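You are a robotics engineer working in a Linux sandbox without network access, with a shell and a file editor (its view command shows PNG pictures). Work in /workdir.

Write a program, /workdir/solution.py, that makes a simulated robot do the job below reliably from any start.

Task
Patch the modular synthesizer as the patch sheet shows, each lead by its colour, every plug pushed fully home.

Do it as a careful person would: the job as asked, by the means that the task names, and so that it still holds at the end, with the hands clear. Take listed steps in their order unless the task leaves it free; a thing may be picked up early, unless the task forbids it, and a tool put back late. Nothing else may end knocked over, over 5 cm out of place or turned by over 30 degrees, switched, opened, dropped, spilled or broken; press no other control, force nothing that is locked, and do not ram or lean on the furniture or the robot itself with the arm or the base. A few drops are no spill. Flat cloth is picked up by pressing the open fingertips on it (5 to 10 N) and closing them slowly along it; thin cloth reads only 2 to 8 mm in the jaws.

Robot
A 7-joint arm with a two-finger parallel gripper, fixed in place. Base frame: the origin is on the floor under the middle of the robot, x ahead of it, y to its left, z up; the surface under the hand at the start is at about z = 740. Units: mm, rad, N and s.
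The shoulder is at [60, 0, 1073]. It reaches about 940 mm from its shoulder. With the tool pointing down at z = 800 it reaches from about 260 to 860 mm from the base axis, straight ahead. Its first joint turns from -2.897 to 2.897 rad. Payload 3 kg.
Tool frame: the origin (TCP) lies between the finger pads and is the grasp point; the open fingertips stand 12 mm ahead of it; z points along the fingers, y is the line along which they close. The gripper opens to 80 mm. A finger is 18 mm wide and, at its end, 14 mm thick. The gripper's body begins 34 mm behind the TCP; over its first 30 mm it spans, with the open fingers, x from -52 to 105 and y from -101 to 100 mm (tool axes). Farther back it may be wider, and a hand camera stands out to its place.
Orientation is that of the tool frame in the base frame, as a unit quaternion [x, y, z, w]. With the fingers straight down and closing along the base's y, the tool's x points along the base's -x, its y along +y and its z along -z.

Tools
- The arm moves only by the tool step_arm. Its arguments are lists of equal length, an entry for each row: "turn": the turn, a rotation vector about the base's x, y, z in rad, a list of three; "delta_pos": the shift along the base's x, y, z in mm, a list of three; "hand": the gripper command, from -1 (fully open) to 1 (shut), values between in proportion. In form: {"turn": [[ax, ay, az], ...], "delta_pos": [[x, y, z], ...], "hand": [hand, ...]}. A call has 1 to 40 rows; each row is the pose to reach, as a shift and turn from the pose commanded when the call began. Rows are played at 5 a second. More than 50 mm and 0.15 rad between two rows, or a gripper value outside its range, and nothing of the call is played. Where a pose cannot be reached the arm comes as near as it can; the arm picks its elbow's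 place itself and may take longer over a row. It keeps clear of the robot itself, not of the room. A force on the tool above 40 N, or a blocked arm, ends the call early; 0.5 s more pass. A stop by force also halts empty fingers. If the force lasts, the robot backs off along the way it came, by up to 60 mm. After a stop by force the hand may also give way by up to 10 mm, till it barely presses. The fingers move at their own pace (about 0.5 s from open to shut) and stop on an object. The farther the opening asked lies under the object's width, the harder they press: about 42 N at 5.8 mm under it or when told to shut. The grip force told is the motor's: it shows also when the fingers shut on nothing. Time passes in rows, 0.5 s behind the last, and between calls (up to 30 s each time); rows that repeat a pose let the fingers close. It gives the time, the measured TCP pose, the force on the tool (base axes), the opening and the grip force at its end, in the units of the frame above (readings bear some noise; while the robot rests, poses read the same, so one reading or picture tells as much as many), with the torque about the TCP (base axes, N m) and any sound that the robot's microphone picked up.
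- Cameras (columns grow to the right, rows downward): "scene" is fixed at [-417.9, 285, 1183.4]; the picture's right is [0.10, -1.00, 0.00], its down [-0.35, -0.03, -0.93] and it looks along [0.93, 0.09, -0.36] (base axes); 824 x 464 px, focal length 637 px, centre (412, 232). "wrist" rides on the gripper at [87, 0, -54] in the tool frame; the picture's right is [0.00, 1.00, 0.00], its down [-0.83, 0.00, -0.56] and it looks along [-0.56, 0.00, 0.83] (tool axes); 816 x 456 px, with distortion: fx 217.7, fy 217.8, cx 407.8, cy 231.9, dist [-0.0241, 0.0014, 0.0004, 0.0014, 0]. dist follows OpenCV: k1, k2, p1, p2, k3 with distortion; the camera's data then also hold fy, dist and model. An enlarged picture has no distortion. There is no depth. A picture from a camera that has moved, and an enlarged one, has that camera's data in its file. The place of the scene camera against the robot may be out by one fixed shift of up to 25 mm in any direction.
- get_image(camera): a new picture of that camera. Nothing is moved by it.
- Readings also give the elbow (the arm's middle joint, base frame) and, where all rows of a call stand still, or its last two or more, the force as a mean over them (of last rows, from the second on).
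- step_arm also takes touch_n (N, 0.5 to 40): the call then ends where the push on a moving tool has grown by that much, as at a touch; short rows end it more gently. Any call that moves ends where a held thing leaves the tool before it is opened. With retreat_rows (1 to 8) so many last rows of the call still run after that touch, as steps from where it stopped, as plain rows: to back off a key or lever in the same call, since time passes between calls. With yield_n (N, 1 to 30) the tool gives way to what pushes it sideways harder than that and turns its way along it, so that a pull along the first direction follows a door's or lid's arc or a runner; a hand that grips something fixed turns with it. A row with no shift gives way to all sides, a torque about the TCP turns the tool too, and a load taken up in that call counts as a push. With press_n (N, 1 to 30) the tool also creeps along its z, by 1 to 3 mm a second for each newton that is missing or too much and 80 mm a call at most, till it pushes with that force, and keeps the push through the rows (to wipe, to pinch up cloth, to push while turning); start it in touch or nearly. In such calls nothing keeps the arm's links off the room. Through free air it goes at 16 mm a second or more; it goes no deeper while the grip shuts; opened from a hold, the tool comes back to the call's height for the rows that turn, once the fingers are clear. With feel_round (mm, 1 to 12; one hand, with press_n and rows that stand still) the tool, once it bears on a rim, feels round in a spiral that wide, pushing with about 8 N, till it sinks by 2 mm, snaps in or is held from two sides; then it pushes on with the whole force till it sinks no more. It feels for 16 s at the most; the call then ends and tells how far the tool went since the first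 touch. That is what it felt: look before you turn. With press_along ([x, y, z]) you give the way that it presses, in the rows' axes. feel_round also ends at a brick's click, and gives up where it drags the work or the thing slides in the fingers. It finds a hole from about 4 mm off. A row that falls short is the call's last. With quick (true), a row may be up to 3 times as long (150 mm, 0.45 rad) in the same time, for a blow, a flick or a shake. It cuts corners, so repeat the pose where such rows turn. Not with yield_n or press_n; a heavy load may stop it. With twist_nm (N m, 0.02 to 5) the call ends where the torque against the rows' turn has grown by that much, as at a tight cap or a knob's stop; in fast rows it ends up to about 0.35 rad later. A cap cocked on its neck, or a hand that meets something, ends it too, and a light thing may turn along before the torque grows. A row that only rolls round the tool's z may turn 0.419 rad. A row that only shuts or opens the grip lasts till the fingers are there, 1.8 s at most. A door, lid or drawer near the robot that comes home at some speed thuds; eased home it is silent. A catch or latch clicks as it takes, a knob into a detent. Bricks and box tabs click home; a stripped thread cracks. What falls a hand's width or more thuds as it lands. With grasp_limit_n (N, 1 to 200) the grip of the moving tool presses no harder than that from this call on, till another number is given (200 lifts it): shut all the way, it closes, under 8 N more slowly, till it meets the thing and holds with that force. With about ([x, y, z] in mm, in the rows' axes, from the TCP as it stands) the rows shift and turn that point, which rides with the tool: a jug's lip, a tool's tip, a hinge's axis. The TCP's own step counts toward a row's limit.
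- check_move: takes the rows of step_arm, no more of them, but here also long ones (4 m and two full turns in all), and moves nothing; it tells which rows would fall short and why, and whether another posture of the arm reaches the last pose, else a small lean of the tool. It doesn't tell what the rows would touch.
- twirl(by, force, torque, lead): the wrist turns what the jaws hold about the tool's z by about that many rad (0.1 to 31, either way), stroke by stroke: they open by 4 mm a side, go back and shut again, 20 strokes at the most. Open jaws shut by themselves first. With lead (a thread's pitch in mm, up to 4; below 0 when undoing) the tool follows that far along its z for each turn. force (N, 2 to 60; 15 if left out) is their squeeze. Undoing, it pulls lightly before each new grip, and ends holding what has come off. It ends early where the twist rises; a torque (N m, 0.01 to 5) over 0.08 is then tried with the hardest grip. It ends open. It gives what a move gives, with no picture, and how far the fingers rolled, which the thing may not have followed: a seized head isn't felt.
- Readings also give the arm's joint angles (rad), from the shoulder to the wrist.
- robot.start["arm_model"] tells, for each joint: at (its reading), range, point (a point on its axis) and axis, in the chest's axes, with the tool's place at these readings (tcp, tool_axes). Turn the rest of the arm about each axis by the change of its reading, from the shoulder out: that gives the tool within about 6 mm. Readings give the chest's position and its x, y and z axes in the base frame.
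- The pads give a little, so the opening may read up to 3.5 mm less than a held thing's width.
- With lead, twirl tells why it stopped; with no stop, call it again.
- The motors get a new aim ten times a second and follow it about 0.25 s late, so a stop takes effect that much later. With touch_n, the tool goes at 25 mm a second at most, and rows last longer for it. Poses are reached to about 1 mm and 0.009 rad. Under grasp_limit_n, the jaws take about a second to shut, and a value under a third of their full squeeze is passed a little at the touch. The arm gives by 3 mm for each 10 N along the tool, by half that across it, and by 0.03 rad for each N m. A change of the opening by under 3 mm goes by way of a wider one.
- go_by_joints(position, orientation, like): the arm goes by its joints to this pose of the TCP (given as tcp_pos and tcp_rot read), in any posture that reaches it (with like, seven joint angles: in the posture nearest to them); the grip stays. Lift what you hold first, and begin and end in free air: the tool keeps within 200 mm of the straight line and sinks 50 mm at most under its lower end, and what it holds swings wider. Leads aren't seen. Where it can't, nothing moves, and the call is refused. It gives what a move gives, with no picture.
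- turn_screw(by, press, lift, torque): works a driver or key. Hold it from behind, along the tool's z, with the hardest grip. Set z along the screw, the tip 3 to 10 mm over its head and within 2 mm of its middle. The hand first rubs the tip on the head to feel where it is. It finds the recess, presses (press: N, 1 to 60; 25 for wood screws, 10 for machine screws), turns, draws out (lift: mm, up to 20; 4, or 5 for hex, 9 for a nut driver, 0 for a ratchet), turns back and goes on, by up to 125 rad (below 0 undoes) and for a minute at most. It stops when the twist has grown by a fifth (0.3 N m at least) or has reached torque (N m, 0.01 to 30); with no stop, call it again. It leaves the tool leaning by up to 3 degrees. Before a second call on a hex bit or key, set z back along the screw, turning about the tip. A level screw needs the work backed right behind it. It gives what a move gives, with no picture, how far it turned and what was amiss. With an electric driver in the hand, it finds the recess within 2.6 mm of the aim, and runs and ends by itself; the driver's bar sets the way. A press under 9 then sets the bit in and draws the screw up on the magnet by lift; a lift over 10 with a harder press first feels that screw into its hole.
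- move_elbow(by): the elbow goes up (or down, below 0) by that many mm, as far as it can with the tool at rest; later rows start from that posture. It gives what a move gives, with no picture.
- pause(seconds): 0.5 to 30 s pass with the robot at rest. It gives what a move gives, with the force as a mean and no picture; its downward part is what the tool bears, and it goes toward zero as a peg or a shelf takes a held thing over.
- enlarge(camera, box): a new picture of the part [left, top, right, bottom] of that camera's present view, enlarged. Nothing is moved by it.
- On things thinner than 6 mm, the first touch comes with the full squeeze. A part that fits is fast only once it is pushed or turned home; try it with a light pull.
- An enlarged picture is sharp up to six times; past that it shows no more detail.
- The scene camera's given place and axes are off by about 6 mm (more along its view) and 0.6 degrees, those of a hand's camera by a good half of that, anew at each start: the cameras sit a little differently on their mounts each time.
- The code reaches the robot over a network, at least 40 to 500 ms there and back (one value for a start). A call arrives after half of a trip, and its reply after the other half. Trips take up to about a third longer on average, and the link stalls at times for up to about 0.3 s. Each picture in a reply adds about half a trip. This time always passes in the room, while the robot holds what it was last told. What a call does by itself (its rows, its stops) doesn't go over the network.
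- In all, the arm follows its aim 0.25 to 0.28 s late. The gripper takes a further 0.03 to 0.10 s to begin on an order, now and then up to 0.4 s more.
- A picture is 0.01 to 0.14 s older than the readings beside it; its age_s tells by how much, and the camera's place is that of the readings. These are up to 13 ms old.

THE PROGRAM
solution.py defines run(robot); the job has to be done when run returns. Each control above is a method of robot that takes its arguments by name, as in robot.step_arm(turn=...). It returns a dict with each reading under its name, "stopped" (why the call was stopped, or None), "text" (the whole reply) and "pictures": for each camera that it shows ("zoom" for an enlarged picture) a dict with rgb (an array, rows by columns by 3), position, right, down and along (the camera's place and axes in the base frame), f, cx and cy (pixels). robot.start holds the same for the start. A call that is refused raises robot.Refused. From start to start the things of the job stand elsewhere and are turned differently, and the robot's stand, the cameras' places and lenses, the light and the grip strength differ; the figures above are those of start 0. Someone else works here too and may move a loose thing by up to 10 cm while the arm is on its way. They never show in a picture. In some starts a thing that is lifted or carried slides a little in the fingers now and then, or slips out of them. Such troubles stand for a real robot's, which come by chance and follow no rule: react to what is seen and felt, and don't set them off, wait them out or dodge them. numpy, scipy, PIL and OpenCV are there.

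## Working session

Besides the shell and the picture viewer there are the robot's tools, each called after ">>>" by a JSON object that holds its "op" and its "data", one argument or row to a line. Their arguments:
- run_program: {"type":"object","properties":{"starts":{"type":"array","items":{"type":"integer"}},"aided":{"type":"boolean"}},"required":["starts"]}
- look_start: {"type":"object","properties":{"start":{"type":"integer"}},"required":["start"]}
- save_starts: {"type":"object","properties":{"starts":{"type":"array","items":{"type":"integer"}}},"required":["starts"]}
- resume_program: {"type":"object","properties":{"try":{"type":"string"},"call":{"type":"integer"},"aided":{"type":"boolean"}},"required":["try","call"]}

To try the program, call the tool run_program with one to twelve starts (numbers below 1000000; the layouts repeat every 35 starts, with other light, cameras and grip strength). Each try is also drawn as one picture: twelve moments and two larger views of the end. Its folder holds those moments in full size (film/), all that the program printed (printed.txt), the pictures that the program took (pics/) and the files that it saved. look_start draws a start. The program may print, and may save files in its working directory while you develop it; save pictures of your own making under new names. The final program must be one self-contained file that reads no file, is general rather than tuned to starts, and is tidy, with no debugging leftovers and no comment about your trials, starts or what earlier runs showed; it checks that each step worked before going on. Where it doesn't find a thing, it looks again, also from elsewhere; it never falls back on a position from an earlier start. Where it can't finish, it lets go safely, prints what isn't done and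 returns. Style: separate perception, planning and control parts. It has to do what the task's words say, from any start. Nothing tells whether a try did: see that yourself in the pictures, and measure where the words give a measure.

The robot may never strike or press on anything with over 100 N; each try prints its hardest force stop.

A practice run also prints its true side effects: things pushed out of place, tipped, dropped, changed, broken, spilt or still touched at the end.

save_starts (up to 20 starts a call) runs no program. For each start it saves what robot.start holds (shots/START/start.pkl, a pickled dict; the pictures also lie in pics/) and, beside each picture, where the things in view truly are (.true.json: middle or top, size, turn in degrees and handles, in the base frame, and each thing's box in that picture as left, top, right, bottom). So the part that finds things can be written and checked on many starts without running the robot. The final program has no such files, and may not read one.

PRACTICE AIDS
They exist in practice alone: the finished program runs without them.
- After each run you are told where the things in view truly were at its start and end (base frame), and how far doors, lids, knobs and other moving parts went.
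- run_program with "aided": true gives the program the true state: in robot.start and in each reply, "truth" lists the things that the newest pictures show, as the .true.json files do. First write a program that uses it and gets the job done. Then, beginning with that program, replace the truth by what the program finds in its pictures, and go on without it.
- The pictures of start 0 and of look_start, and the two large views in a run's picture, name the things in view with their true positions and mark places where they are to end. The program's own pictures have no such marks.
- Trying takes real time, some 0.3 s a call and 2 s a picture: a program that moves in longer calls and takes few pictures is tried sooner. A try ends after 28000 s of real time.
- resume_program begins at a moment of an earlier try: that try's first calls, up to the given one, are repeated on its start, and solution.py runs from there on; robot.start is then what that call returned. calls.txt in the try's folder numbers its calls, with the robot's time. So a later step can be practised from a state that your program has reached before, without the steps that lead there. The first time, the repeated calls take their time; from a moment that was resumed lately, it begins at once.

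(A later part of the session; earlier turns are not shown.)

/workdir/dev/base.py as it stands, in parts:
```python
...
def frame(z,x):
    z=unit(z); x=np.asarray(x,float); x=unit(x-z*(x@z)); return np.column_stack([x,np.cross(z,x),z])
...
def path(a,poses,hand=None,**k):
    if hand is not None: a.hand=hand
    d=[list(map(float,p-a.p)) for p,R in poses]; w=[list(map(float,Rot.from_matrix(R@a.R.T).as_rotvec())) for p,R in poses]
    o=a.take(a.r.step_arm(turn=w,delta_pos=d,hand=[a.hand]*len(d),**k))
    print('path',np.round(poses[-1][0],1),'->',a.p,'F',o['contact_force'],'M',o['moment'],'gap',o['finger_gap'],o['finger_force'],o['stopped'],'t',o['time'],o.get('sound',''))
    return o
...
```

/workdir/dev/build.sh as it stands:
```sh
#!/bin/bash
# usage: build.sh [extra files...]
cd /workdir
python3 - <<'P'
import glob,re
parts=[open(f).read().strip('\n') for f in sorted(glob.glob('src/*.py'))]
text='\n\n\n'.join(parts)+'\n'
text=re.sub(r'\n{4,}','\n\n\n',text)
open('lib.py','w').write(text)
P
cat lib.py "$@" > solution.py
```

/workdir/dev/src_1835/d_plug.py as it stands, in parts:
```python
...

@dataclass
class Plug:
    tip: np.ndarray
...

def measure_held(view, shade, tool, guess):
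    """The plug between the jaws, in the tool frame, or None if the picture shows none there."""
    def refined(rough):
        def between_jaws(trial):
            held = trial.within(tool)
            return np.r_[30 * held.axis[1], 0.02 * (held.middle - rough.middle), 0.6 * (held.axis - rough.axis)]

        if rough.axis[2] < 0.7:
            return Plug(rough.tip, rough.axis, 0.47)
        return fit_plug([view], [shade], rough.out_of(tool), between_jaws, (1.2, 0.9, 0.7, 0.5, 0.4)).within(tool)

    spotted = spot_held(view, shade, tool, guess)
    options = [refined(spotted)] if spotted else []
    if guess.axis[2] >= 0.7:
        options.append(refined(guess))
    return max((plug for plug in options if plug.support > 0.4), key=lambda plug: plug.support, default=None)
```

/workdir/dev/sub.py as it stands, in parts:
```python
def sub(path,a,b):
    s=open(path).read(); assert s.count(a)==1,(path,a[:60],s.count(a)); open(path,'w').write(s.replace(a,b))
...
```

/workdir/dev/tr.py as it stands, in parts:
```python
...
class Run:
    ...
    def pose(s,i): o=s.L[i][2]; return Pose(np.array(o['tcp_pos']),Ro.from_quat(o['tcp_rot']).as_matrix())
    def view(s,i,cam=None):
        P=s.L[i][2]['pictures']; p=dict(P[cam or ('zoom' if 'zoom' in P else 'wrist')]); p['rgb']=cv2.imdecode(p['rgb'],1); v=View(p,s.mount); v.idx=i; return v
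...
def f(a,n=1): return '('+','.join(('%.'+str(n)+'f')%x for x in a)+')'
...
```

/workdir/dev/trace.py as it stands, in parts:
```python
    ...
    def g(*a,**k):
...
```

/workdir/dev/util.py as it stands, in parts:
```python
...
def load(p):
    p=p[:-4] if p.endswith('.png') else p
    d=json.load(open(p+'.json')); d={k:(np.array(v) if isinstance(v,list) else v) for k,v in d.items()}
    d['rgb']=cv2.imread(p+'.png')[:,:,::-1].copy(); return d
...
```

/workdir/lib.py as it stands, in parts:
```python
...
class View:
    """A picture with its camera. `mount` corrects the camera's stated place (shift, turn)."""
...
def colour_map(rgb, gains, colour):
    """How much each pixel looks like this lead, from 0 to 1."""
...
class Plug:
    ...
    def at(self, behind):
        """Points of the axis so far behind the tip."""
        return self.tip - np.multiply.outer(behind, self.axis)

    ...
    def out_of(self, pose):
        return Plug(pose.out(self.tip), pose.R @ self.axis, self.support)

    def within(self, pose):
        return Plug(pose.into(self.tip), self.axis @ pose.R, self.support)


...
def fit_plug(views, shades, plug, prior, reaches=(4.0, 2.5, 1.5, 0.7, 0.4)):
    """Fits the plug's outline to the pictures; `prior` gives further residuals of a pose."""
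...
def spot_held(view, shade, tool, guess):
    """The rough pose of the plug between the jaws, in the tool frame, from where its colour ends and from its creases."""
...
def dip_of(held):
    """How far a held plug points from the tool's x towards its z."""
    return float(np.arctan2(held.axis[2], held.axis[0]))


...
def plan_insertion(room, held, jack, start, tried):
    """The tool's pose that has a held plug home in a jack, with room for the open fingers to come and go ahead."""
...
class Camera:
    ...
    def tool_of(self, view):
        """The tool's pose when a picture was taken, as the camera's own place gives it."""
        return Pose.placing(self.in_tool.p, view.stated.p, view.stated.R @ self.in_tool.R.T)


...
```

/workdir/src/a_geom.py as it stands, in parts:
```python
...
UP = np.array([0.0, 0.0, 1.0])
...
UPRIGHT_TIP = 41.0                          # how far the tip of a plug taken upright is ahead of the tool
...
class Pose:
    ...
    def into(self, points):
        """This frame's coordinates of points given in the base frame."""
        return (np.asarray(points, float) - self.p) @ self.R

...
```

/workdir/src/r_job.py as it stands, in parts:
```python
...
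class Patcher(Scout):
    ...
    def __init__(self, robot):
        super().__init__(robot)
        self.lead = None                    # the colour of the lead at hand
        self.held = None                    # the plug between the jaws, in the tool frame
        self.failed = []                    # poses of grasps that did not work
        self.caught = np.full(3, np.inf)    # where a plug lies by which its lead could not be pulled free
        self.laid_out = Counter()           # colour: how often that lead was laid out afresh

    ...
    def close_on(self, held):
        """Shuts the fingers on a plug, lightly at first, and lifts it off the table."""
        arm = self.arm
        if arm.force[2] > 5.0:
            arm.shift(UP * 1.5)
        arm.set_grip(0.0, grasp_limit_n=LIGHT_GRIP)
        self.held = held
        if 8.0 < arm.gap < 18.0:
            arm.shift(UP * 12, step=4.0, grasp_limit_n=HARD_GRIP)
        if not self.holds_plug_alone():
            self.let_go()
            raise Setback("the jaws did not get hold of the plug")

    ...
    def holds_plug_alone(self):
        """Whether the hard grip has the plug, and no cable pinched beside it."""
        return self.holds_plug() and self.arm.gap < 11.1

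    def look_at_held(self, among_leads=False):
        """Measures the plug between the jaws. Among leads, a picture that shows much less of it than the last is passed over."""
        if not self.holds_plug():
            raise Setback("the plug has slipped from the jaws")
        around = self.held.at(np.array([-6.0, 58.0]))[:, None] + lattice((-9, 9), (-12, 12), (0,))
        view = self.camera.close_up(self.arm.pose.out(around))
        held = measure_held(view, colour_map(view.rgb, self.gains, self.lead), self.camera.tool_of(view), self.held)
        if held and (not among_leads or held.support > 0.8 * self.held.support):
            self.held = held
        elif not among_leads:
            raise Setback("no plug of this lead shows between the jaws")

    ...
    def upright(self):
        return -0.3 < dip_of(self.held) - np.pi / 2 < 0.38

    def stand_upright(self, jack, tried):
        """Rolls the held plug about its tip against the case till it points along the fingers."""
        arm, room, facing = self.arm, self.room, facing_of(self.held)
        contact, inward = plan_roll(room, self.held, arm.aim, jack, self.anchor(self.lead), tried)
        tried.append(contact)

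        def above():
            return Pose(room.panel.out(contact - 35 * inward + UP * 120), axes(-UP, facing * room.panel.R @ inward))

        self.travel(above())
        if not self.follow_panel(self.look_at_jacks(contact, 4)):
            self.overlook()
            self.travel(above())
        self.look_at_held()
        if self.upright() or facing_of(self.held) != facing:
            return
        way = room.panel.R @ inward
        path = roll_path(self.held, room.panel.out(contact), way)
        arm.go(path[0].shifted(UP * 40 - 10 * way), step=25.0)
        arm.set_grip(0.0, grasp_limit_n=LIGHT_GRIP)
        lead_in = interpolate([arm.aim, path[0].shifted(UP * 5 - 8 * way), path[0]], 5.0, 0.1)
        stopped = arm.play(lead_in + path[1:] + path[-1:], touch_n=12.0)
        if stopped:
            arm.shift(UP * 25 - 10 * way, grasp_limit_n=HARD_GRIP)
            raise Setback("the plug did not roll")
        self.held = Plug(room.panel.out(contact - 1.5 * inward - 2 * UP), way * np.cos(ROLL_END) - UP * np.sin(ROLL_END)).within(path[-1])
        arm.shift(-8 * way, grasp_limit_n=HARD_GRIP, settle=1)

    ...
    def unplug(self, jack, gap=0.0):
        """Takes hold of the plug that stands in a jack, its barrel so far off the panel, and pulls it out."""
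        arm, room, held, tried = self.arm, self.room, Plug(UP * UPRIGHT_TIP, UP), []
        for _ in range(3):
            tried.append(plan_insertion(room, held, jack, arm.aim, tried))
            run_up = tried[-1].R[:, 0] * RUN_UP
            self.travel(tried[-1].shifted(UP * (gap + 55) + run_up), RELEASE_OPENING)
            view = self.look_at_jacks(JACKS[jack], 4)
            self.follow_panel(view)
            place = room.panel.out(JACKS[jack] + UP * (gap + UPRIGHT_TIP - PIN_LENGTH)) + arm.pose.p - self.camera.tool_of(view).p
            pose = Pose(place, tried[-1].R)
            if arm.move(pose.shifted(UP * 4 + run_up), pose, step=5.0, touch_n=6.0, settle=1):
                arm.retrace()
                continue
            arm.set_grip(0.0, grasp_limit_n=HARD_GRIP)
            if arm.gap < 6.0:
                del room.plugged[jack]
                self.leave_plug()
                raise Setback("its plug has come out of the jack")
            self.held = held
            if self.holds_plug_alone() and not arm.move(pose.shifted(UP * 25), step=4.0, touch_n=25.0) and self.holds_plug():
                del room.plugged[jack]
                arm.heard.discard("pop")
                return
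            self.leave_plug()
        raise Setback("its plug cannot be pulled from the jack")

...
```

```bash
cd /workdir && cat > dev/t_mh.py <<'E'
from tr import *
import glob,os
# collects every measure_held view with guess and truth
out=[]
for d in sorted(glob.glob('/workdir/runs/03[2-9]_*')+glob.glob('/workdir/runs/029_*')+glob.glob('/workdir/runs/04*')):
    name=os.path.basename(d)
    try: r=Run(name)
    except Exception as e: print(name,e); continue
    for t in r.T:
        if t['name']!='measure_held': continue
        i=t['n0']-1
        js=[j for j in range(i-1,i-4,-1) if 'tcp_pos' in r.L[j][2]]
        if not js or 'truth' not in r.L[js[0]][2]: continue
        j=js[0]; pose=r.pose(j)
        c=[u for u in r.L[j][2]['truth'] if u['name']==t['lead']+' patch plug']
        if not c: continue
        u=min(c,key=lambda u:np.linalg.norm(u['centre']-pose.p))
        P=r.L[i][2]['pictures']['zoom']
        out.append(dict(run=name,i=i,pic=P,mount=t['mount'],gains=t['gains'],lead=t['lead'],tool=t['args'][2],guess=t['args'][3],res=t['res'],centre=pose.into(u['centre']),tilt=u['tilt'],R=pose.R,height=t['panel'].into(pose.p)[2]))
pickle.dump(out,open('/tmp/mh.pkl','wb')); print(len(out))
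E
python3 dev/t_mh.py; cat > dev/t_mh2.py <<'E'
from tr import *
D=pickle.load(open('/tmp/mh.pkl','rb'))
def true_dip(d):
    dips=np.radians(np.arange(-40,125,.5)); ax=np.c_[np.cos(dips),0*dips,np.sin(dips)]
    e=np.abs(np.degrees(np.arccos(np.clip(-(ax@d['R'].T)[:,2],-1,1)))-d['tilt']); return np.degrees(dips[np.argmin(e+0.002*np.abs(dips-1.5))])
if __name__=='__main__':
  n=0
  for d in D:
    td=true_dip(d); h=d['res']; g=d['guess']
    if h is None: print(d['run'],d['i'],'None true',td,f(d['centre']),'h%.0f'%d['height']); continue
    dip=np.degrees(dip_of(h)); err=np.linalg.norm((h.at(25.0)-d['centre'])[[0,2]])
    if abs(dip-td)>14 or err>4.5 or (h.axis[2]>=0.7 and h.support<0.66):
        print(d['run'],d['i'],d['lead'][0],'h%.0f'%d['height'],'guess %.0f'%np.degrees(dip_of(g)),'res %.0f'%dip,f(h.at(25.0)[[0,2]]),'s%.2f'%h.support,'true %.0f'%td,f(d['centre'][[0,2]]),'BAD' if abs(dip-td)>14 or err>4.5 else '')
E
python3 dev/t_mh2.py
```

```text
892
029_start51 102 r h150 guess 85 res 97 (3.5,12.4) s0.94 true 74 (5.0,14.2) BAD
029_start53 75 b h151 guess 85 res 99 (4.9,10.3) s0.98 true 71 (6.0,9.6) BAD
029_start58 77 b h149 guess 85 res 95 (2.2,12.1) s0.86 true 74 (3.6,9.9) BAD
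029_start58 157 r h114 guess -8 res -9 (15.2,9.8) s0.47 true 2 (10.3,8.4) BAD
029_start58 163 r h148 guess 85 res 64 (9.6,10.9) s0.51 true 24 (7.5,11.1) BAD
029_start58 166 r h112 guess 64 res 63 (9.4,11.1) s0.70 true 24 (7.9,10.9) BAD
029_start58 386 o h116 guess -1 res -13 (10.3,11.6) s0.47 true -40 (12.5,6.4) BAD
029_start58 392 o h154 guess 85 res 128 (17.2,1.7) s0.61 true -40 (12.4,6.5) BAD
029_start58 395 o h116 guess 128 res 128 (21.2,-1.5) s0.53 true -40 (12.6,6.1) BAD
029_start58 402 None true -6.5 (20.9,-0.2,6.3) h111
029_start58 529 o h151 guess 90 res 90 (-2.5,18.2) s0.60 true 89 (-3.0,17.0) 
029_start58 532 o h56 guess 90 res 69 (-2.7,17.0) s0.64 true 89 (-3.0,16.9) BAD
029_start58 535 o h114 guess 69 res 68 (-3.4,17.3) s0.59 true 89 (-3.3,17.6) BAD
029_start58 541 o h150 guess 85 res 82 (-5.4,17.8) s0.58 true 97 (-4.0,17.1) BAD
029_start58 544 o h55 guess 82 res 85 (-3.8,16.6) s0.56 true 96 (-3.8,17.5) 
029_start58 557 o h54 guess 85 res 93 (-3.2,17.0) s0.66 true 96 (-4.5,17.0) 
029_start58 591 o h150 guess 90 res 89 (-3.3,18.5) s0.66 true 90 (-1.8,16.6) 
029_start58 594 o h58 guess 89 res 89 (-1.9,17.5) s0.66 true 88 (-1.7,15.9) 
029_start58 634 o h154 guess 90 res 8 (4.5,15.0) s0.52 true 9 (12.3,13.0) BAD
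029_start58 748 o h153 guess 90 res 86 (-2.7,18.4) s0.66 true 92 (-1.9,16.1) 
029_start58 790 o h59 guess 91 res 92 (2.6,20.4) s0.62 true 92 (1.2,20.9) 
029_start58 883 o h55 guess 93 res 92 (-4.3,18.8) s0.60 true 97 (-3.0,15.7) 
029_start58 925 o h151 guess 90 res 89 (-1.0,17.5) s0.66 true 90 (-0.2,15.8) 
029_start58 955 o h151 guess 90 res 66 (1.0,16.9) s0.65 true 65 (-0.2,16.5) 
029_start58 1098 o h149 guess 90 res 88 (-2.8,16.7) s0.61 true 92 (-2.9,15.4) 
029_start58 1101 o h53 guess 88 res 85 (-5.0,18.7) s0.66 true 88 (-2.7,15.6) 
029_start58 1132 o h150 guess 90 res 86 (-3.3,17.6) s0.55 true 88 (-1.9,15.5) 
029_start60 305 o h153 guess 85 res 97 (12.9,10.2) s0.47 true -25 (10.5,5.7) BAD
029_start60 308 None true -25.5 (10.7,-0.5,6.1) h49
029_start60 316 None true -6.5 (11.0,0.2,6.8) h150
029_start60 318 None true -6.5 (11.5,0.1,6.9) h150
029_start60 320 o h150 guess 97 res 103 (16.2,6.4) s0.52 true -6 (11.5,6.4) BAD
032_start93 159 r h150 guess 85 res 93 (4.2,11.1) s0.88 true 76 (4.4,10.1) BAD
032_start93 290 o h150 guess 85 res 94 (1.6,13.1) s0.45 true -2 (7.3,7.7) BAD
032_start93 293 o h53 guess 94 res 1 (-0.7,9.0) s0.70 true -2 (7.2,7.2) BAD
032_start93 296 o h115 guess 1 res 6 (3.6,11.9) s0.47 true -1 (7.2,7.6) BAD
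032_start93 302 o h150 guess 85 res 37 (-4.1,11.8) s0.62 true 30 (1.6,7.4) BAD
032_start93 305 o h114 guess 37 res 36 (-3.8,12.3) s0.47 true 31 (2.0,7.1) BAD
032_start93 354 o h150 guess 85 res 75 (-4.8,18.9) s0.84 true 88 (0.7,12.8) BAD
032_start95 173 r h150 guess 85 res 93 (2.8,10.0) s0.94 true 76 (4.6,8.0) BAD
032_start95 253 g h150 guess 90 res 80 (-6.8,20.6) s0.92 true 94 (-2.3,16.0) BAD
032_start95 260 g h59 guess 80 res 81 (-6.1,20.0) s0.84 true 86 (-2.2,15.3) BAD
032_start95 317 o h111 guess -0 res -24 (10.6,7.2) s0.47 true -28 (13.3,2.6) BAD
033_start106 170 g h150 guess 85 res 76 (-2.8,17.3) s0.95 true 91 (-0.6,15.8) BAD
033_start106 258 g h150 guess 85 res 93 (4.6,7.4) s0.96 true 76 (5.7,7.0) BAD
033_start114 252 g h56 guess 83 res 109 (-6.8,13.7) s0.66 true 84 (-2.0,15.1) BAD
033_start134 286 None true -40.0 (9.7,-0.5,2.1) h112
033_start134 289 None true -40.0 (10.2,0.1,1.8) h113
033_start134 292 None true -40.0 (10.2,-0.1,1.8) h112
033_start134 295 None true -40.0 (9.6,-0.3,2.0) h113
033_start137 102 r h150 guess 85 res 77 (-8.2,12.4) s0.57 true 0 (-2.0,10.7) BAD
033_start137 105 r h49 guess 77 res 20 (-9.8,13.4) s0.80 true 0 (-2.5,10.0) BAD
033_start137 108 r h113 guess 20 res 17 (-6.3,12.8) s0.47 true 0 (-2.5,10.2) BAD
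033_start137 114 r h150 guess 85 res 29 (-8.7,12.2) s0.57 true 0 (-2.6,10.7) BAD
033_start137 117 r h114 guess 29 res 22 (-7.6,12.4) s0.47 true 0 (-1.8,10.2) BAD
033_start137 123 r h150 guess 85 res 75 (-8.8,12.4) s0.55 true 0 (-2.2,10.4) BAD
033_start137 126 r h49 guess 75 res 28 (-8.5,12.3) s0.66 true -1 (-2.7,10.7) BAD
033_start137 129 r h114 guess 28 res 24 (-7.3,12.3) s0.47 true 0 (-2.4,10.9) BAD
033_start137 135 r h150 guess 85 res 105 (-13.8,19.3) s0.66 true 0 (-2.7,10.4) BAD
033_start137 138 r h62 guess 105 res 110 (-7.3,14.8) s0.55 true 0 (-2.2,10.7) BAD
033_start137 429 o h151 guess 85 res 93 (0.7,14.3) s0.91 true 76 (3.0,13.2) BAD
033_start137 523 p h53 guess 93 res 93 (0.9,14.5) s0.83 true 91 (5.2,12.6) BAD
038_start107 97 r h114 guess 1 res 4 (13.5,6.7) s0.47 true 0 (10.6,10.9) BAD
038_start107 428 p h149 guess 85 res 92 (2.7,13.3) s0.99 true 78 (5.2,12.1) BAD
038_start108 228 g h149 guess 85 res 93 (2.8,14.8) s0.94 true 77 (3.8,14.1) BAD
038_start112 41 b h150 guess 85 res 94 (4.8,14.7) s0.92 true 77 (4.1,13.3) BAD
038_start112 75 b h150 guess 85 res 102 (6.6,12.4) s0.85 true 70 (5.9,11.1) BAD
038_start120 267 g h150 guess 85 res 94 (3.2,15.0) s0.95 true 78 (3.5,14.0) BAD
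038_start120 362 o h54 guess 90 res 88 (-0.4,16.6) s0.64 true 89 (2.2,14.5) 
038_start120 422 p h150 guess 85 res 95 (2.4,12.0) s0.93 true 76 (3.5,10.7) BAD
038_start131 40 b h149 guess 85 res 96 (0.8,11.1) s0.80 true 75 (0.7,9.6) BAD
038_start131 103 b h149 guess 85 res 94 (3.8,14.2) s0.97 true 77 (4.5,12.3) BAD
038_start131 198 r h151 guess 90 res 97 (1.4,12.8) s0.61 true 86 (-2.3,13.8) 
038_start131 571 o h113 guess -7 res -3 (13.1,10.9) s0.47 true -9 (15.8,7.0) BAD
038_start131 686 g h53 guess 86 res 83 (-1.1,15.4) s0.64 true 85 (0.0,12.6) 
038_start169 43 b h149 guess 85 res 93 (3.6,14.1) s0.96 true 76 (4.7,12.3) BAD
038_start169 186 r h151 guess 85 res 93 (4.7,13.3) s0.97 true 77 (5.3,12.3) BAD
039_start105 40 b h149 guess 85 res 95 (6.2,13.8) s1.00 true 76 (6.0,13.5) BAD
039_start109 200 r h113 guess -11 res -24 (8.3,9.0) s0.47 true -10 (-3.0,12.1) BAD
039_start109 206 None true -10.5 (-2.9,-0.3,12.0) h149
039_start109 208 r h150 guess 85 res 6 (-5.1,16.1) s0.70 true -10 (-3.3,12.1) BAD
039_start109 217 r h149 guess 85 res 72 (-8.7,11.1) s0.77 true 97 (-8.8,10.8) BAD
039_start109 281 g h150 guess 85 res 94 (2.7,11.3) s0.91 true 78 (3.8,10.8) BAD
039_start109 453 g h148 guess 85 res 95 (3.3,13.4) s0.92 true 76 (4.7,13.0) BAD
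039_start109 520 o h150 guess 85 res 86 (4.7,8.6) s0.42 true -10 (-0.4,10.4) BAD
039_start109 523 o h48 guess 86 res 100 (2.2,6.7) s0.59 true -10 (-0.2,9.9) BAD
039_start109 536 o h43 guess 100 res 99 (4.0,5.1) s0.47 true 0 (-0.2,8.4) BAD
039_start109 552 o h45 guess 100 res 98 (3.5,5.4) s0.44 true 0 (-1.1,8.4) BAD
039_start109 564 None true 0.0 (-0.6,-0.5,8.5) h149
039_start109 566 o h148 guess 100 res 96 (2.5,6.0) s0.42 true 0 (-0.7,8.4) BAD
039_start109 569 o h43 guess 96 res 96 (1.2,7.0) s0.46 true 0 (-0.2,9.1) BAD
039_start109 577 o h149 guess 96 res 71 (-13.2,9.1) s0.51 true 4 (0.0,7.6) BAD
039_start110 107 r h148 guess 85 res 92 (4.2,13.9) s1.00 true 78 (4.8,11.4) BAD
039_start110 178 g h57 guess 80 res 83 (0.6,18.1) s0.65 true 84 (1.6,16.1) 
039_start110 307 o h151 guess 85 res 92 (1.6,14.8) s0.93 true 78 (2.7,12.5) BAD
039_start111 133 b h150 guess 85 res 95 (4.9,13.3) s0.93 true 76 (4.0,12.9) BAD
039_start111 229 r h151 guess 85 res 93 (3.9,13.7) s0.96 true 78 (3.4,13.2) BAD
039_start113 238 g h149 guess 90 res 88 (-3.4,17.4) s0.47 true 91 (-1.9,14.9) 
039_start113 241 g h55 guess 88 res 93 (-0.5,15.6) s0.44 true 90 (-2.1,14.9) 
039_start113 277 g h151 guess 85 res 101 (13.5,6.5) s0.59 true -0 (10.5,6.9) BAD
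039_start113 280 g h42 guess 101 res 102 (14.7,5.6) s0.49 true 0 (10.9,7.2) BAD
039_start113 289 g h39 guess 102 res 102 (14.9,5.6) s0.49 true 0 (10.9,7.1) BAD
039_start113 301 g h41 guess 102 res 102 (16.0,4.6) s0.52 true 0 (10.4,7.0) BAD
039_start113 314 g h151 guess 102 res 102 (16.3,4.2) s0.59 true -0 (10.9,7.1) BAD
039_start113 317 g h40 guess 102 res 105 (17.0,3.9) s0.60 true 0 (10.8,6.9) BAD
039_start113 326 g h38 guess 105 res 104 (16.5,4.3) s0.53 true 0 (10.6,6.7) BAD
039_start113 338 g h150 guess 104 res 103 (15.5,5.1) s0.55 true 0 (10.6,6.9) BAD
039_start113 341 g h41 guess 103 res 102 (15.1,5.5) s0.49 true 0 (10.9,6.9) BAD
039_start115 101 b h114 guess 17 res 69 (16.3,4.5) s0.48 true 20 (8.2,7.7) BAD
039_start115 107 b h150 guess 85 res 79 (14.2,4.5) s0.43 true 18 (7.7,7.1) BAD
039_start115 110 b h46 guess 79 res 81 (14.3,4.3) s0.47 true 18 (8.2,7.6) BAD
039_start115 124 None true 0.0 (8.1,-0.6,6.1) h149
039_start115 126 b h151 guess 81 res 86 (10.3,5.4) s0.53 true 0 (8.5,6.3) BAD
039_start115 129 b h45 guess 86 res 94 (14.0,2.8) s0.58 true 0 (8.5,6.1) BAD
039_start115 138 b h40 guess 94 res 99 (17.1,0.4) s0.50 true 0 (8.1,6.5) BAD
039_start115 150 b h37 guess 99 res 96 (14.8,2.3) s0.52 true 1 (8.1,5.9) BAD
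039_start115 198 b h114 guess 8 res 25 (10.1,6.8) s0.55 true 9 (9.3,6.9) BAD
039_start115 349 g h55 guess 92 res 92 (0.4,15.4) s0.53 true 93 (-0.6,14.4) 
039_start115 358 g h52 guess 92 res 91 (-0.7,16.1) s0.66 true 93 (-1.2,14.2) 
039_start115 482 o h148 guess 85 res 95 (5.0,12.8) s0.94 true 74 (5.7,9.7) BAD
039_start115 561 p h150 guess 85 res 95 (2.9,15.2) s0.91 true 74 (3.1,12.9) BAD
```

```bash
cd /workdir && cat > dev/t_mh3.py <<'E'
from t_mh2 import *
from multiprocessing import Pool
def mk(d):
    p=dict(d['pic']); p['rgb']=cv2.imdecode(p['rgb'],1); v=View(p,d['mount']); return v,colour_map(v.rgb,d['gains'],d['lead'])
def fit(v,sh,tool,rough):
    def between_jaws(trial):
        held = trial.within(tool)
        return np.r_[30 * held.axis[1], 0.02 * (held.middle - rough.middle), 0.6 * (held.axis - rough.axis)]
    return fit_plug([v], [sh], rough.out_of(tool), between_jaws, (1.2, 0.9, 0.7, 0.5, 0.4)).within(tool)
def job(k):
    d=D[k]; v,sh=mk(d); tool=d['tool']; g=d['guess']
    flat=Plug(np.array([35.,0,8]),np.array([1.,0,0]))
    a=spot_held(v,sh,tool,g); b=spot_held(v,sh,tool,flat)
    return k,a,b,(fit(v,sh,tool,a) if a else None),(fit(v,sh,tool,b) if b else None),fit(v,sh,tool,g)
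if __name__=='__main__':
    with Pool(2) as p: R=p.map(job,range(len(D)),chunksize=10)
    pickle.dump(R,open('/tmp/mh3.pkl','wb'))
E
time python3 dev/t_mh3.py; cat > dev/t_mh4.py <<'E'
from t_mh2 import *
R=pickle.load(open('/tmp/mh3.pkl','rb'))
def s(p): return '-' if p is None else '%4.0f%s s%.2f'%(np.degrees(dip_of(p)),f(p.at(25.0)[[0,2]],0),p.support)
for k,a,b,fa,fb,fg in R:
    d=D[k]; td=true_dip(d); g=d['guess']
    if g.axis[2]<0.7: continue
    up=max([p.support for p in (fa,fg) if p is not None and p.axis[2]>=0.7],default=0)
    if td<45 or up<0.66:
        print(d['run'][4:],d['i'],'h%.0f'%d['height'],'FLAT' if td<45 else 'up  ','%.0f'%td,f(d['centre'][[0,2]],0),'| a',s(a)[:-6],'>',s(fa),'| b',s(b)[:-6],'>',s(fb),'| g',s(fg))
E
python3 dev/t_mh4.py
```

```text
start58 163 h148 FLAT 24 (7,11) | a   84(8,10) >   64(10,11) s0.51 | b   -0(14,12) >   -2(14,15) s0.54 | g   52(14,19) s0.35
start58 166 h112 FLAT 24 (8,11) | a   63(4,14) >   63(9,11) s0.70 | b    0(14,11) >   12(12,15) s0.63 | g   63(9,11) s0.69
start58 172 h148 FLAT 24 (8,11) | a   88(2,16) >   83(7,14) s0.59 | b    0(14,11) >    5(12,16) s0.71 | g   32(8,12) s0.79
start58 392 h154 FLAT -40 (12,7) | a  124(0,15) >  128(17,2) s0.61 | b  -13(10,12) >  -24(26,-2) s0.52 | g   99(13,10) s0.36
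start58 395 h116 FLAT -40 (13,6) | a   88(-1,12) >  107(20,-5) s0.28 | b    0(11,8) >  -15(13,3) s0.32 | g  128(21,-2) s0.53
start58 402 h111 FLAT -6 (21,6) | a   84(11,12) >   85(12,11) s0.39 | b   -1(18,12) >   -7(20,8) s0.68 | g   94(13,20) s0.30
start58 529 h151 up   89 (-3,17) | a   50(16,22) >   37(8,34) s0.23 | b   38(19,18) >   40(16,24) s0.23 | g   90(-2,18) s0.60
start58 532 h56 up   89 (-3,17) | a   77(-1,16) >   69(-3,17) s0.64 | b   -0(12,12) >   11(-0,21) s0.61 | g   89(-2,18) s0.64
start58 535 h114 up   89 (-3,18) | a  > - | b  > - | g   68(-3,17) s0.59
start58 541 h150 up   97 (-4,17) | a  > - | b  > - | g   82(-5,18) s0.58
start58 544 h55 up   96 (-4,18) | a   84(-6,19) >   85(-4,17) s0.56 | b    0(11,10) >   31(7,23) s0.34 | g   85(-4,17) s0.56
start58 557 h54 up   96 (-4,17) | a   86(-8,21) >   93(-3,17) s0.66 | b   -0(11,11) >   21(12,20) s0.33 | g   84(-4,17) s0.62
start58 591 h150 up   90 (-2,17) | a   89(-3,18) >   89(-3,19) s0.66 | b   89(-3,18) >   89(-3,19) s0.66 | g   89(-3,18) s0.66
start58 594 h58 up   88 (-2,16) | a   86(-5,20) >   89(-2,18) s0.66 | b   86(-5,20) >   89(-2,18) s0.66 | g   90(-2,18) s0.66
start58 634 h154 FLAT 9 (12,13) | a   92(-2,25) >  104(3,19) s0.39 | b    6(17,11) >    8(12,15) s0.77 | g    8(5,15) s0.52
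start58 748 h153 up   92 (-2,16) | a   76(3,13) >   64(-3,17) s0.60 | b   76(3,13) >   63(-3,17) s0.60 | g   86(-3,18) s0.66
start58 790 h59 up   92 (1,21) | a   90(-1,24) >   92(3,20) s0.62 | b   76(7,15) >   72(4,17) s0.59 | g   92(3,20) s0.61
start58 883 h55 up   97 (-3,16) | a   93(1,13) >   87(-4,18) s0.59 | b    0(12,10) >   80(-4,17) s0.52 | g   92(-4,19) s0.60
start58 925 h151 up   90 (-0,16) | a   93(2,14) >   89(-1,17) s0.66 | b   94(4,13) >   89(-1,17) s0.66 | g   89(-1,17) s0.66
start58 955 h151 up   65 (-0,16) | a   72(2,16) >   66(1,17) s0.65 | b   72(2,16) >   66(1,17) s0.65 | g   74(0,18) s0.51
start58 1098 h149 up   92 (-3,15) | a   90(-0,14) >   88(-3,17) s0.61 | b   94(4,11) >   88(-3,17) s0.61 | g   93(-3,17) s0.52
start58 1101 h53 up   88 (-3,16) | a   72(-2,15) >   70(-2,15) s0.53 | b    0(12,10) >   29(10,28) s0.24 | g   85(-5,19) s0.66
start58 1132 h150 up   88 (-2,15) | a   89(-0,15) >   86(-3,18) s0.54 | b   60(6,9) >   54(5,10) s0.38 | g   86(-3,18) s0.55
start60 305 h153 FLAT -25 (11,6) | a   77(-8,10) >  -21(-6,13) s0.26 | b  -24(10,7) >  -25(10,6) s0.91 | g   97(13,10) s0.47
start60 308 h49 FLAT -26 (11,6) | a   88(2,1) >   16(3,3) s0.22 | b  -25(10,7) >  -26(11,5) s0.90 | g   82(16,12) s0.29
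start60 316 h150 FLAT -6 (11,7) | a   96(-7,16) >  113(6,2) s0.32 | b    1(9,7) >  -10(11,7) s0.82 | g   25(24,11) s0.34
start60 318 h150 FLAT -6 (12,7) | a   92(7,3) >   89(13,1) s0.38 | b   -0(9,8) >  -13(12,7) s0.82 | g   61(18,15) s0.33
start60 320 h150 FLAT -6 (11,6) | a   93(1,8) >   91(12,4) s0.42 | b   -2(10,7) >   -7(11,7) s0.79 | g  103(16,6) s0.52
start60 323 h43 FLAT -7 (11,6) | a   78(9,0) >   -2(11,6) s0.54 | b    0(10,7) >  -11(11,7) s0.79 | g   66(20,14) s0.30
start60 766 h149 FLAT 7 (8,8) | a   91(-4,14) >    4(5,9) s0.78 | b    0(9,8) >    7(7,8) s0.85 | g   84(5,11) s0.40
start93 290 h150 FLAT -2 (7,8) | a   99(-11,17) >   99(-12,17) s0.44 | b    0(9,8) >   -2(7,8) s0.93 | g   94(2,13) s0.45
start93 293 h53 FLAT -2 (7,7) | a   68(-3,9) >    1(-1,9) s0.70 | b    0(9,8) >   -2(8,8) s0.91 | g  106(12,6) s0.48
start93 302 h150 FLAT 30 (2,7) | a   68(-4,10) >   37(-4,12) s0.62 | b   -0(9,8) >   -3(-2,14) s0.77 | g   75(-3,18) s0.44
start93 311 h151 FLAT 24 (1,7) | a   63(-8,13) >   27(1,9) s0.82 | b    0(9,7) >    9(4,12) s0.60 | g   42(2,11) s0.56
start114 252 h56 up   84 (-2,15) | a  113(-7,13) >  109(-7,14) s0.66 | b    1(5,7) >   62(-1,17) s0.48 | g   82(-2,18) s0.56
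start137 102 h150 FLAT 0 (-2,11) | a   69(-9,9) >   34(-8,13) s0.50 | b    4(7,4) >    9(-11,15) s0.84 | g   77(-8,12) s0.57
start137 105 h49 FLAT 0 (-3,10) | a   58(-8,9) >   20(-10,13) s0.80 | b    2(7,4) >   27(-5,16) s0.60 | g   73(-12,15) s0.61
start137 114 h150 FLAT 0 (-3,11) | a   63(-7,8) >   29(-9,12) s0.57 | b    0(8,5) >   32(-5,17) s0.46 | g   76(-9,13) s0.54
start137 123 h150 FLAT 0 (-2,10) | a  110(-13,13) >   99(-19,19) s0.51 | b    0(6,5) >    5(-8,13) s0.83 | g   75(-9,12) s0.55
start137 126 h49 FLAT -1 (-3,11) | a   64(-8,7) >   20(-16,8) s0.38 | b   -0(6,5) >   10(-8,14) s0.63 | g   28(-8,12) s0.66
start137 135 h150 FLAT 0 (-3,10) | a  116(-15,16) >  105(-14,19) s0.66 | b    3(6,4) >    9(-11,16) s0.80 | g   76(-8,12) s0.53
start137 138 h62 FLAT 0 (-2,11) | a  114(-14,17) >  104(-18,22) s0.40 | b   -1(7,5) >    9(-8,14) s0.59 | g  110(-7,15) s0.55
start120 362 h54 up   89 (2,14) | a   90(4,3) >   83(-4,8) s0.44 | b   90(4,3) >   83(-4,8) s0.44 | g   88(-0,17) s0.64
start131 198 h151 up   86 (-2,14) | a   60(-0,13) >   29(0,12) s0.56 | b   50(0,14) >   49(2,12) s0.61 | g   97(1,13) s0.61
start131 686 h53 up   85 (0,13) | a  118(-12,13) >  120(-6,9) s0.60 | b  -22(9,7) >   -3(0,15) s0.29 | g   83(-1,15) s0.64
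start109 206 h149 FLAT -10 (-3,12) | a  > - | b  > - | g   84(-3,22) s0.38
start109 208 h150 FLAT -10 (-3,12) | a   62(-7,8) >    6(-5,16) s0.70 | b   -4(6,6) >   -6(-7,16) s0.88 | g   86(-3,21) s0.47
start109 520 h150 FLAT -10 (-0,10) | a  114(-8,12) >  115(-5,10) s0.40 | b  -21(9,8) >  -16(-6,14) s0.59 | g   86(5,9) s0.42
start109 523 h48 FLAT -10 (-0,10) | a  100(-11,12) >   88(-6,12) s0.52 | b  -21(9,8) >  -15(10,10) s0.50 | g  100(2,7) s0.59
start109 536 h43 FLAT 0 (-0,8) | a  112(-8,12) >  119(-6,8) s0.23 | b  -16(9,7) >   -8(18,8) s0.37 | g   99(4,5) s0.47
start109 552 h45 FLAT 0 (-1,8) | a   67(-8,9) >   32(-3,9) s0.37 | b  -18(9,7) >  -15(17,7) s0.43 | g   98(3,5) s0.44
start109 564 h149 FLAT 0 (-1,9) | a  118(-5,10) >  107(-12,18) s0.36 | b  -21(9,8) >  -14(23,5) s0.22 | g   97(4,5) s0.38
start109 566 h148 FLAT 0 (-1,8) | a   63(-5,6) >   49(1,5) s0.35 | b  -20(9,8) >  -30(-7,19) s0.60 | g   96(2,6) s0.42
start109 569 h43 FLAT 0 (-0,9) | a  112(-11,13) >   96(-24,26) s0.42 | b  -21(9,8) >  -18(17,8) s0.45 | g   96(1,7) s0.46
start109 577 h149 FLAT 4 (0,8) | a   68(-4,5) >   71(-13,9) s0.51 | b    1(8,4) >   10(1,9) s0.60 | g   95(-0,8) s0.43
start110 178 h57 up   84 (2,16) | a   84(1,18) >   83(1,18) s0.65 | b   92(8,12) >   83(1,18) s0.65 | g   83(1,18) s0.65
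start113 238 h149 up   91 (-2,15) | a   49(18,23) >   60(16,25) s0.38 | b   43(20,22) >   39(20,22) s0.40 | g   88(-3,17) s0.47
start113 241 h55 up   90 (-2,15) | a   88(-5,17) >   78(-3,14) s0.38 | b    8(10,9) >  -12(3,7) s0.44 | g   93(-1,16) s0.44
start113 277 h151 FLAT -0 (10,7) | a   94(-3,13) >   72(15,8) s0.49 | b    4(10,9) >   -1(11,7) s0.80 | g  101(13,7) s0.59
start113 280 h42 FLAT 0 (11,7) | a   95(-4,14) >   16(0,4) s0.26 | b    2(11,8) >   -1(11,8) s0.80 | g  102(15,6) s0.49
start113 289 h39 FLAT 0 (11,7) | a   98(0,11) >   20(4,5) s0.34 | b    2(11,8) >   -0(11,7) s0.84 | g  102(15,6) s0.49
start113 301 h41 FLAT 0 (10,7) | a  108(-1,13) >  113(10,6) s0.47 | b    3(11,8) >   -0(11,8) s0.84 | g  102(16,5) s0.52
start113 314 h151 FLAT -0 (11,7) | a   97(-4,15) >  108(8,5) s0.42 | b    0(11,8) >   -0(11,8) s0.84 | g  102(16,4) s0.59
start113 317 h40 FLAT 0 (11,7) | a  113(7,7) >   86(12,13) s0.43 | b    1(11,8) >   -0(11,8) s0.93 | g  105(17,4) s0.60
start113 326 h38 FLAT 0 (11,7) | a  105(7,6) >  113(11,1) s0.38 | b    3(10,9) >    0(11,8) s0.88 | g  104(16,4) s0.53
start113 338 h150 FLAT 0 (11,7) | a   95(-1,12) >   13(4,5) s0.46 | b    8(10,8) >   -0(11,8) s0.84 | g  103(15,5) s0.55
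start113 341 h41 FLAT 0 (11,7) | a   95(-1,12) >   84(9,9) s0.46 | b    3(11,8) >   -0(11,7) s0.84 | g  102(15,6) s0.49
start113 350 h40 FLAT 0 (11,7) | a   93(-5,15) >    2(11,7) s0.78 | b    8(10,8) >   -0(11,8) s0.82 | g  106(17,4) s0.50
start115 107 h150 FLAT 18 (8,7) | a   86(3,11) >   92(10,6) s0.33 | b   -1(11,11) >   28(13,9) s0.41 | g   79(14,5) s0.43
start115 110 h46 FLAT 18 (8,8) | a   63(12,2) >   28(12,9) s0.39 | b    0(11,11) >   22(11,11) s0.40 | g   81(14,4) s0.47
start115 124 h149 FLAT 0 (8,6) | a   68(7,2) >   25(7,1) s0.24 | b    0(10,7) >   -1(10,7) s0.52 | g   79(13,5) s0.33
start115 126 h151 FLAT 0 (8,6) | a   98(-2,10) >   91(0,11) s0.46 | b    1(10,7) >    1(8,9) s0.83 | g   86(10,5) s0.53
start115 129 h45 FLAT 0 (8,6) | a   98(2,7) >   27(3,11) s0.40 | b    1(10,7) >   -1(8,8) s0.79 | g   94(14,3) s0.58
start115 138 h40 FLAT 0 (8,7) | a   96(-8,15) >   60(-6,21) s0.40 | b  -18(11,10) >   -0(9,7) s0.54 | g   99(17,0) s0.50
start115 150 h37 FLAT 1 (8,6) | a   96(-7,15) >   95(6,9) s0.40 | b  -18(11,10) >    9(12,9) s0.30 | g   96(15,2) s0.52
start115 349 h55 up   93 (-1,14) | a   93(-1,16) >   92(0,15) s0.53 | b   93(-1,16) >   92(0,15) s0.53 | g   92(-0,16) s0.53
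start115 358 h52 up   93 (-1,14) | a   92(-1,16) >   91(-1,16) s0.66 | b   94(2,14) >   91(-1,16) s0.66 | g   91(-1,16) s0.66
real	2m50.016s
user	5m21.009s
sys	0m12.167s
```

```bash
cd /workdir && cat > dev/t_mh5.py <<'E'
from t_mh3 import *
def fitw(v,sh,tool,rough,w,wa):
    def between_jaws(trial):
        held = trial.within(tool)
        return np.r_[30 * held.axis[1], w * (held.middle - rough.middle), wa * (held.axis - rough.axis)]
    return fit_plug([v], [sh], rough.out_of(tool), between_jaws, (1.2, 0.9, 0.7, 0.5, 0.4)).within(tool)
def job2(k):
    d=D[k]; v,sh=mk(d); a=spot_held(v,sh,d['tool'],d['guess'])
    if a is None: return k,None
    return k,[d['guess'],a]+[fitw(v,sh,d['tool'],a,w,wa) for w,wa in ((0.02,0.6),(0.2,2),(0.4,4))]
if __name__=='__main__':
    ks=[k for k,d in enumerate(D) if d['guess'].axis[2]<0.7 and d['tilt']>45 and 'start58' not in d['run']]
    with Pool(2) as p: R=p.map(job2,ks,chunksize=10)
    pickle.dump(R,open('/tmp/mh5.pkl','wb'))
    R=[(k,x) for k,x in R if x]
    for m,nm in enumerate(('guess','rough','w.02','w.2','w.4')):
        E=[]
        for k,x in R:
            d=D[k]; p=x[m]; tilt=np.degrees(np.arccos(-(d['R']@p.axis)[2]))
            e=p.at(25.0)-d['centre']; E.append([e@p.axis,e[2],tilt-d['tilt'],p.support])
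        E=np.array(E)
        print(nm,len(E),'along',np.percentile(E[:,0],[1,5,25,50,75,95,99]).round(1),'z',np.percentile(E[:,1],[5,50,95]).round(1),'tilt',np.percentile(E[:,2],[1,5,50,95,99]).round(0),'sup',np.percentile(E[:,3],[5,25,50]).round(2))
E
time python3 dev/t_mh5.py
```

```text
guess 226 along [-7.  -3.5 -1.3 -0.3  0.6  1.5  2.7] z [-1.3  0.2  2.2] tilt [-27.  -7.  -0.   2.   3.] sup [0. 0. 0.]
rough 226 along [-3.9 -1.9 -0.7  0.1  0.9  2.   2.7] z [-1.4  0.7  3.1] tilt [-32.  -9.  -2.   2.   4.] sup [0. 0. 0.]
w.02 226 along [-4.7 -1.6 -0.8 -0.3  0.3  0.9  1.3] z [-0.8  0.7  2.5] tilt [-10.  -4.   0.   5.  12.] sup [0.62 0.74 0.82]
w.2 226 along [-4.6 -1.5 -0.7 -0.3  0.2  1.   1.3] z [-0.8  0.6  2.3] tilt [-13.  -4.   0.   2.  11.] sup [0.62 0.74 0.82]
w.4 226 along [-2.6 -1.3 -0.7 -0.2  0.2  1.   1.5] z [-0.8  0.7  2.1] tilt [-19.  -6.   0.   2.   8.] sup [0.62 0.74 0.82]
real	0m38.403s
user	1m11.137s
sys	0m2.145s
```

```bash
cd /workdir && python3 - <<'E'
import sys; sys.path.insert(0,'dev')
from sub import sub,between
s=open('src/d_plug.py').read()
i=s.index('def measure_held(')
s=s[:i]+'''def fit_held(view, shade, tool, rough):
    """Refines the pose of the plug between the jaws. One that lies across the fingers shows too little to be moved far."""
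    shifting, tilting = (0.4, 4.0) if rough.axis[2] < 0.7 else (0.02, 0.6)

    def between_jaws(trial):
        held = trial.within(tool)
        return np.r_[30 * held.axis[1], shifting * (held.middle - rough.middle), tilting * (held.axis - rough.axis)]

    return fit_plug([view], [shade], rough.out_of(tool), between_jaws, (1.2, 0.9, 0.7, 0.5, 0.4)).within(tool)


def measure_held(view, shade, tool, guesses):
    """The plug between the jaws, in the tool frame, or None if the picture shows none there.

    The guesses are tried in their order till one leads to a clear fit.
    """
    options = []
    for rank, guess in enumerate(guesses):
        spotted = spot_held(view, shade, tool, guess)
        options += [(fit_held(view, shade, tool, rough), rank) for rough in (spotted, guess) if rough]
        if spotted and spotted.axis[2] < 0.7 and not rank:
            options.append((Plug(spotted.tip, spotted.axis, 0.47), rank))
        best, _ = max(options, key=lambda option: option[0].support - 0.05 * option[1])
        if best.support > 0.7:
            break
    return best if best.support > 0.4 else None
'''
open('src/d_plug.py','w').write(s)
p='src/r_job.py'
sub(p,'''        self.held = None                    # the plug between the jaws, in the tool frame
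''','''        self.held = None                    # the plug between the jaws, in the tool frame
        self.unrolled = LYING_HOLD          # how it lies there if its roll against the case has missed
''')
sub(p,'''        held = measure_held(view, colour_map(view.rgb, self.gains, self.lead), self.camera.tool_of(view), self.held)
''','''        guesses = self.held, self.unrolled if self.upright() else UPRIGHT_HOLD
        held = measure_held(view, colour_map(view.rgb, self.gains, self.lead), self.camera.tool_of(view), guesses)
''')
sub(p,'''        self.held = Plug(room.panel.out(contact - 1.5 * inward''','''        self.unrolled = Plug(self.held.at(3.0), self.held.axis)
        self.held = Plug(room.panel.out(contact - 1.5 * inward''')
sub(p,'''        arm, room, held, tried = self.arm, self.room, Plug(UP * UPRIGHT_TIP, UP), []
        for _ in range(3):
            tried.append(plan_insertion(room, held, jack, arm.aim, tried))''','''        arm, room, tried = self.arm, self.room, []
        for _ in range(3):
            tried.append(plan_insertion(room, UPRIGHT_HOLD, jack, arm.aim, tried))''')
sub(p,'''            self.held = held
            if self.holds_plug_alone() and''','''            self.held = UPRIGHT_HOLD
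            if self.holds_plug_alone() and''')
sub('src/d_plug.py','''@dataclass
class Clutter:''','''# The usual ways in which a plug lies between the jaws, in the tool frame.
LYING_HOLD = Plug(np.array([35.0, 0.0, 8.0]), np.array([1.0, 0.0, 0.0]))
UPRIGHT_HOLD = Plug(UP * UPRIGHT_TIP, UP)


@dataclass
class Clutter:''')
E
dev/build.sh; cat > dev/t_mh6.py <<'E'
from t_mh3 import *
def upr(p): return -0.3 < dip_of(p) - np.pi / 2 < 0.38
def job3(k):
    d=D[k]; v,sh=mk(d); g=d['guess']
    prev=[D[j] for j in range(max(0,k-12),k) if D[j]['run']==d['run'] and D[j]['res'] is not None and D[j]['res'].axis[2]<0.7 and D[j]['height']>100]
    un=Plug(prev[-1]['res'].at(3.0),prev[-1]['res'].axis) if prev else LYING_HOLD
    return measure_held(v,sh,d['tool'],(g,un if upr(g) else UPRIGHT_HOLD))
if __name__=='__main__':
    with Pool(2) as p: R=p.map(job3,range(len(D)),chunksize=10)
    pickle.dump(R,open('/tmp/mh6.pkl','wb'))
    E=[]
    for d,h in zip(D,R):
        td=true_dip(d)
        if h is None: print(d['run'],d['i'],'None true',td,f(d['centre']),'h%.0f'%d['height']); continue
        tilt=np.degrees(np.arccos(-(d['R']@h.axis)[2])); e=h.at(25.0)-d['centre']; err=np.linalg.norm(e[[0,2]])
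        if d['tilt']>45 and d['guess'].axis[2]<0.7: E.append(e@h.axis)
        if abs(tilt-d['tilt'])>14 or err>4.5:
            print(d['run'][4:],d['i'],d['lead'][0],'h%.0f'%d['height'],'guess %.0f'%np.degrees(dip_of(d['guess'])),'res %.0f'%np.degrees(dip_of(h)),f(h.at(25.0)[[0,2]]),'s%.2f'%h.support,'true %.0f'%td,f(d['centre'][[0,2]]),'WRONG KIND' if upr(h)!=(td>60) else '')
    print(np.percentile(E,[1,5,25,50,75,95,99]).round(1))
E
time python3 dev/t_mh6.py
```

```text
start58 386 o h116 guess -1 res -13 (10.3,11.6) s0.47 true -40 (12.5,6.4) 
start58 392 o h154 guess 85 res 128 (17.2,1.7) s0.61 true -40 (12.4,6.5) 
start58 395 o h116 guess 128 res 128 (21.2,-1.5) s0.53 true -40 (12.6,6.1) 
029_start58 402 None true -6.5 (20.9,-0.2,6.3) h111
start58 532 o h56 guess 90 res 69 (-2.7,17.0) s0.64 true 89 (-3.0,16.9) WRONG KIND
start58 535 o h114 guess 69 res 68 (-3.4,17.3) s0.59 true 89 (-3.3,17.6) WRONG KIND
start58 1132 o h150 guess 90 res -14 (7.2,13.3) s0.62 true 88 (-1.9,15.5) WRONG KIND
start60 320 o h150 guess 97 res -16 (18.0,5.8) s0.73 true -6 (11.5,6.4) 
start93 302 o h150 guess 85 res 12 (-1.6,12.1) s0.72 true 30 (1.6,7.4) 
start93 354 o h150 guess 85 res 75 (-4.8,18.9) s0.84 true 88 (0.7,12.8) 
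start95 253 g h150 guess 90 res 80 (-6.8,20.6) s0.92 true 94 (-2.3,16.0) 
start95 260 g h59 guess 80 res 81 (-6.1,20.0) s0.84 true 86 (-2.2,15.3) 
start114 252 g h56 guess 83 res 109 (-6.8,13.7) s0.66 true 84 (-2.0,15.1) 
start134 286 o h112 guess -0 res 103 (9.5,6.5) s0.71 true -40 (9.7,2.1) WRONG KIND
start134 289 o h113 guess -0 res 103 (9.6,6.4) s0.71 true -40 (10.2,1.8) WRONG KIND
start134 292 o h112 guess -0 res 103 (9.6,6.4) s0.70 true -40 (10.2,1.8) WRONG KIND
start134 295 o h113 guess -0 res 103 (9.6,6.4) s0.72 true -40 (9.6,2.0) WRONG KIND
start137 96 r h114 guess 5 res 107 (-6.1,13.6) s0.66 true 0 (-1.8,10.2) WRONG KIND
start137 102 r h150 guess 85 res 4 (-6.5,12.2) s0.87 true 0 (-2.0,10.7) 
start137 105 r h49 guess 77 res 20 (-9.8,13.4) s0.80 true 0 (-2.5,10.0) 
start137 108 r h113 guess 20 res 19 (-9.7,13.5) s0.57 true 0 (-2.5,10.2) 
start137 114 r h150 guess 85 res 29 (-8.7,12.2) s0.57 true 0 (-2.6,10.7) 
start137 117 r h114 guess 29 res 19 (-8.3,12.2) s0.59 true 0 (-1.8,10.2) 
start137 123 r h150 guess 85 res 3 (-6.7,12.1) s0.84 true 0 (-2.2,10.4) 
start137 126 r h49 guess 75 res 4 (-7.3,12.5) s0.76 true -1 (-2.7,10.7) 
start137 129 r h114 guess 28 res 18 (-8.0,11.9) s0.57 true 0 (-2.4,10.9) 
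start137 135 r h150 guess 85 res 7 (-9.0,14.0) s0.89 true 0 (-2.7,10.4) 
start137 138 r h62 guess 105 res -15 (-7.2,15.4) s0.61 true 0 (-2.2,10.7) 
start137 523 p h53 guess 93 res 93 (0.9,14.5) s0.83 true 91 (5.2,12.6) 
start109 200 r h113 guess -11 res -24 (8.3,9.0) s0.47 true -10 (-3.0,12.1) 
start109 206 r h149 guess 85 res -17 (5.7,13.4) s0.45 true -10 (-2.9,12.0) 
start109 208 r h150 guess 85 res 6 (-5.1,16.1) s0.70 true -10 (-3.3,12.1) 
start109 536 o h43 guess 100 res -12 (-0.9,12.9) s0.60 true 0 (-0.2,8.4) 
start109 564 o h149 guess 100 res -33 (-2.6,17.0) s0.89 true 0 (-0.6,8.5) 
start109 566 o h148 guess 100 res -33 (-1.8,16.3) s0.89 true 0 (-0.7,8.4) 
start109 569 o h43 guess 96 res -30 (-1.7,15.9) s0.78 true 0 (-0.2,9.1) 
start113 241 g h55 guess 88 res -8 (11.8,5.8) s0.65 true 90 (-2.1,14.9) WRONG KIND
start115 110 b h46 guess 79 res 81 (14.3,4.3) s0.47 true 18 (8.2,7.6) WRONG KIND
[-4.3 -1.4 -0.7 -0.2  0.3  1.1  4.5]
real	2m5.920s
user	3m59.824s
sys	0m7.786s
```

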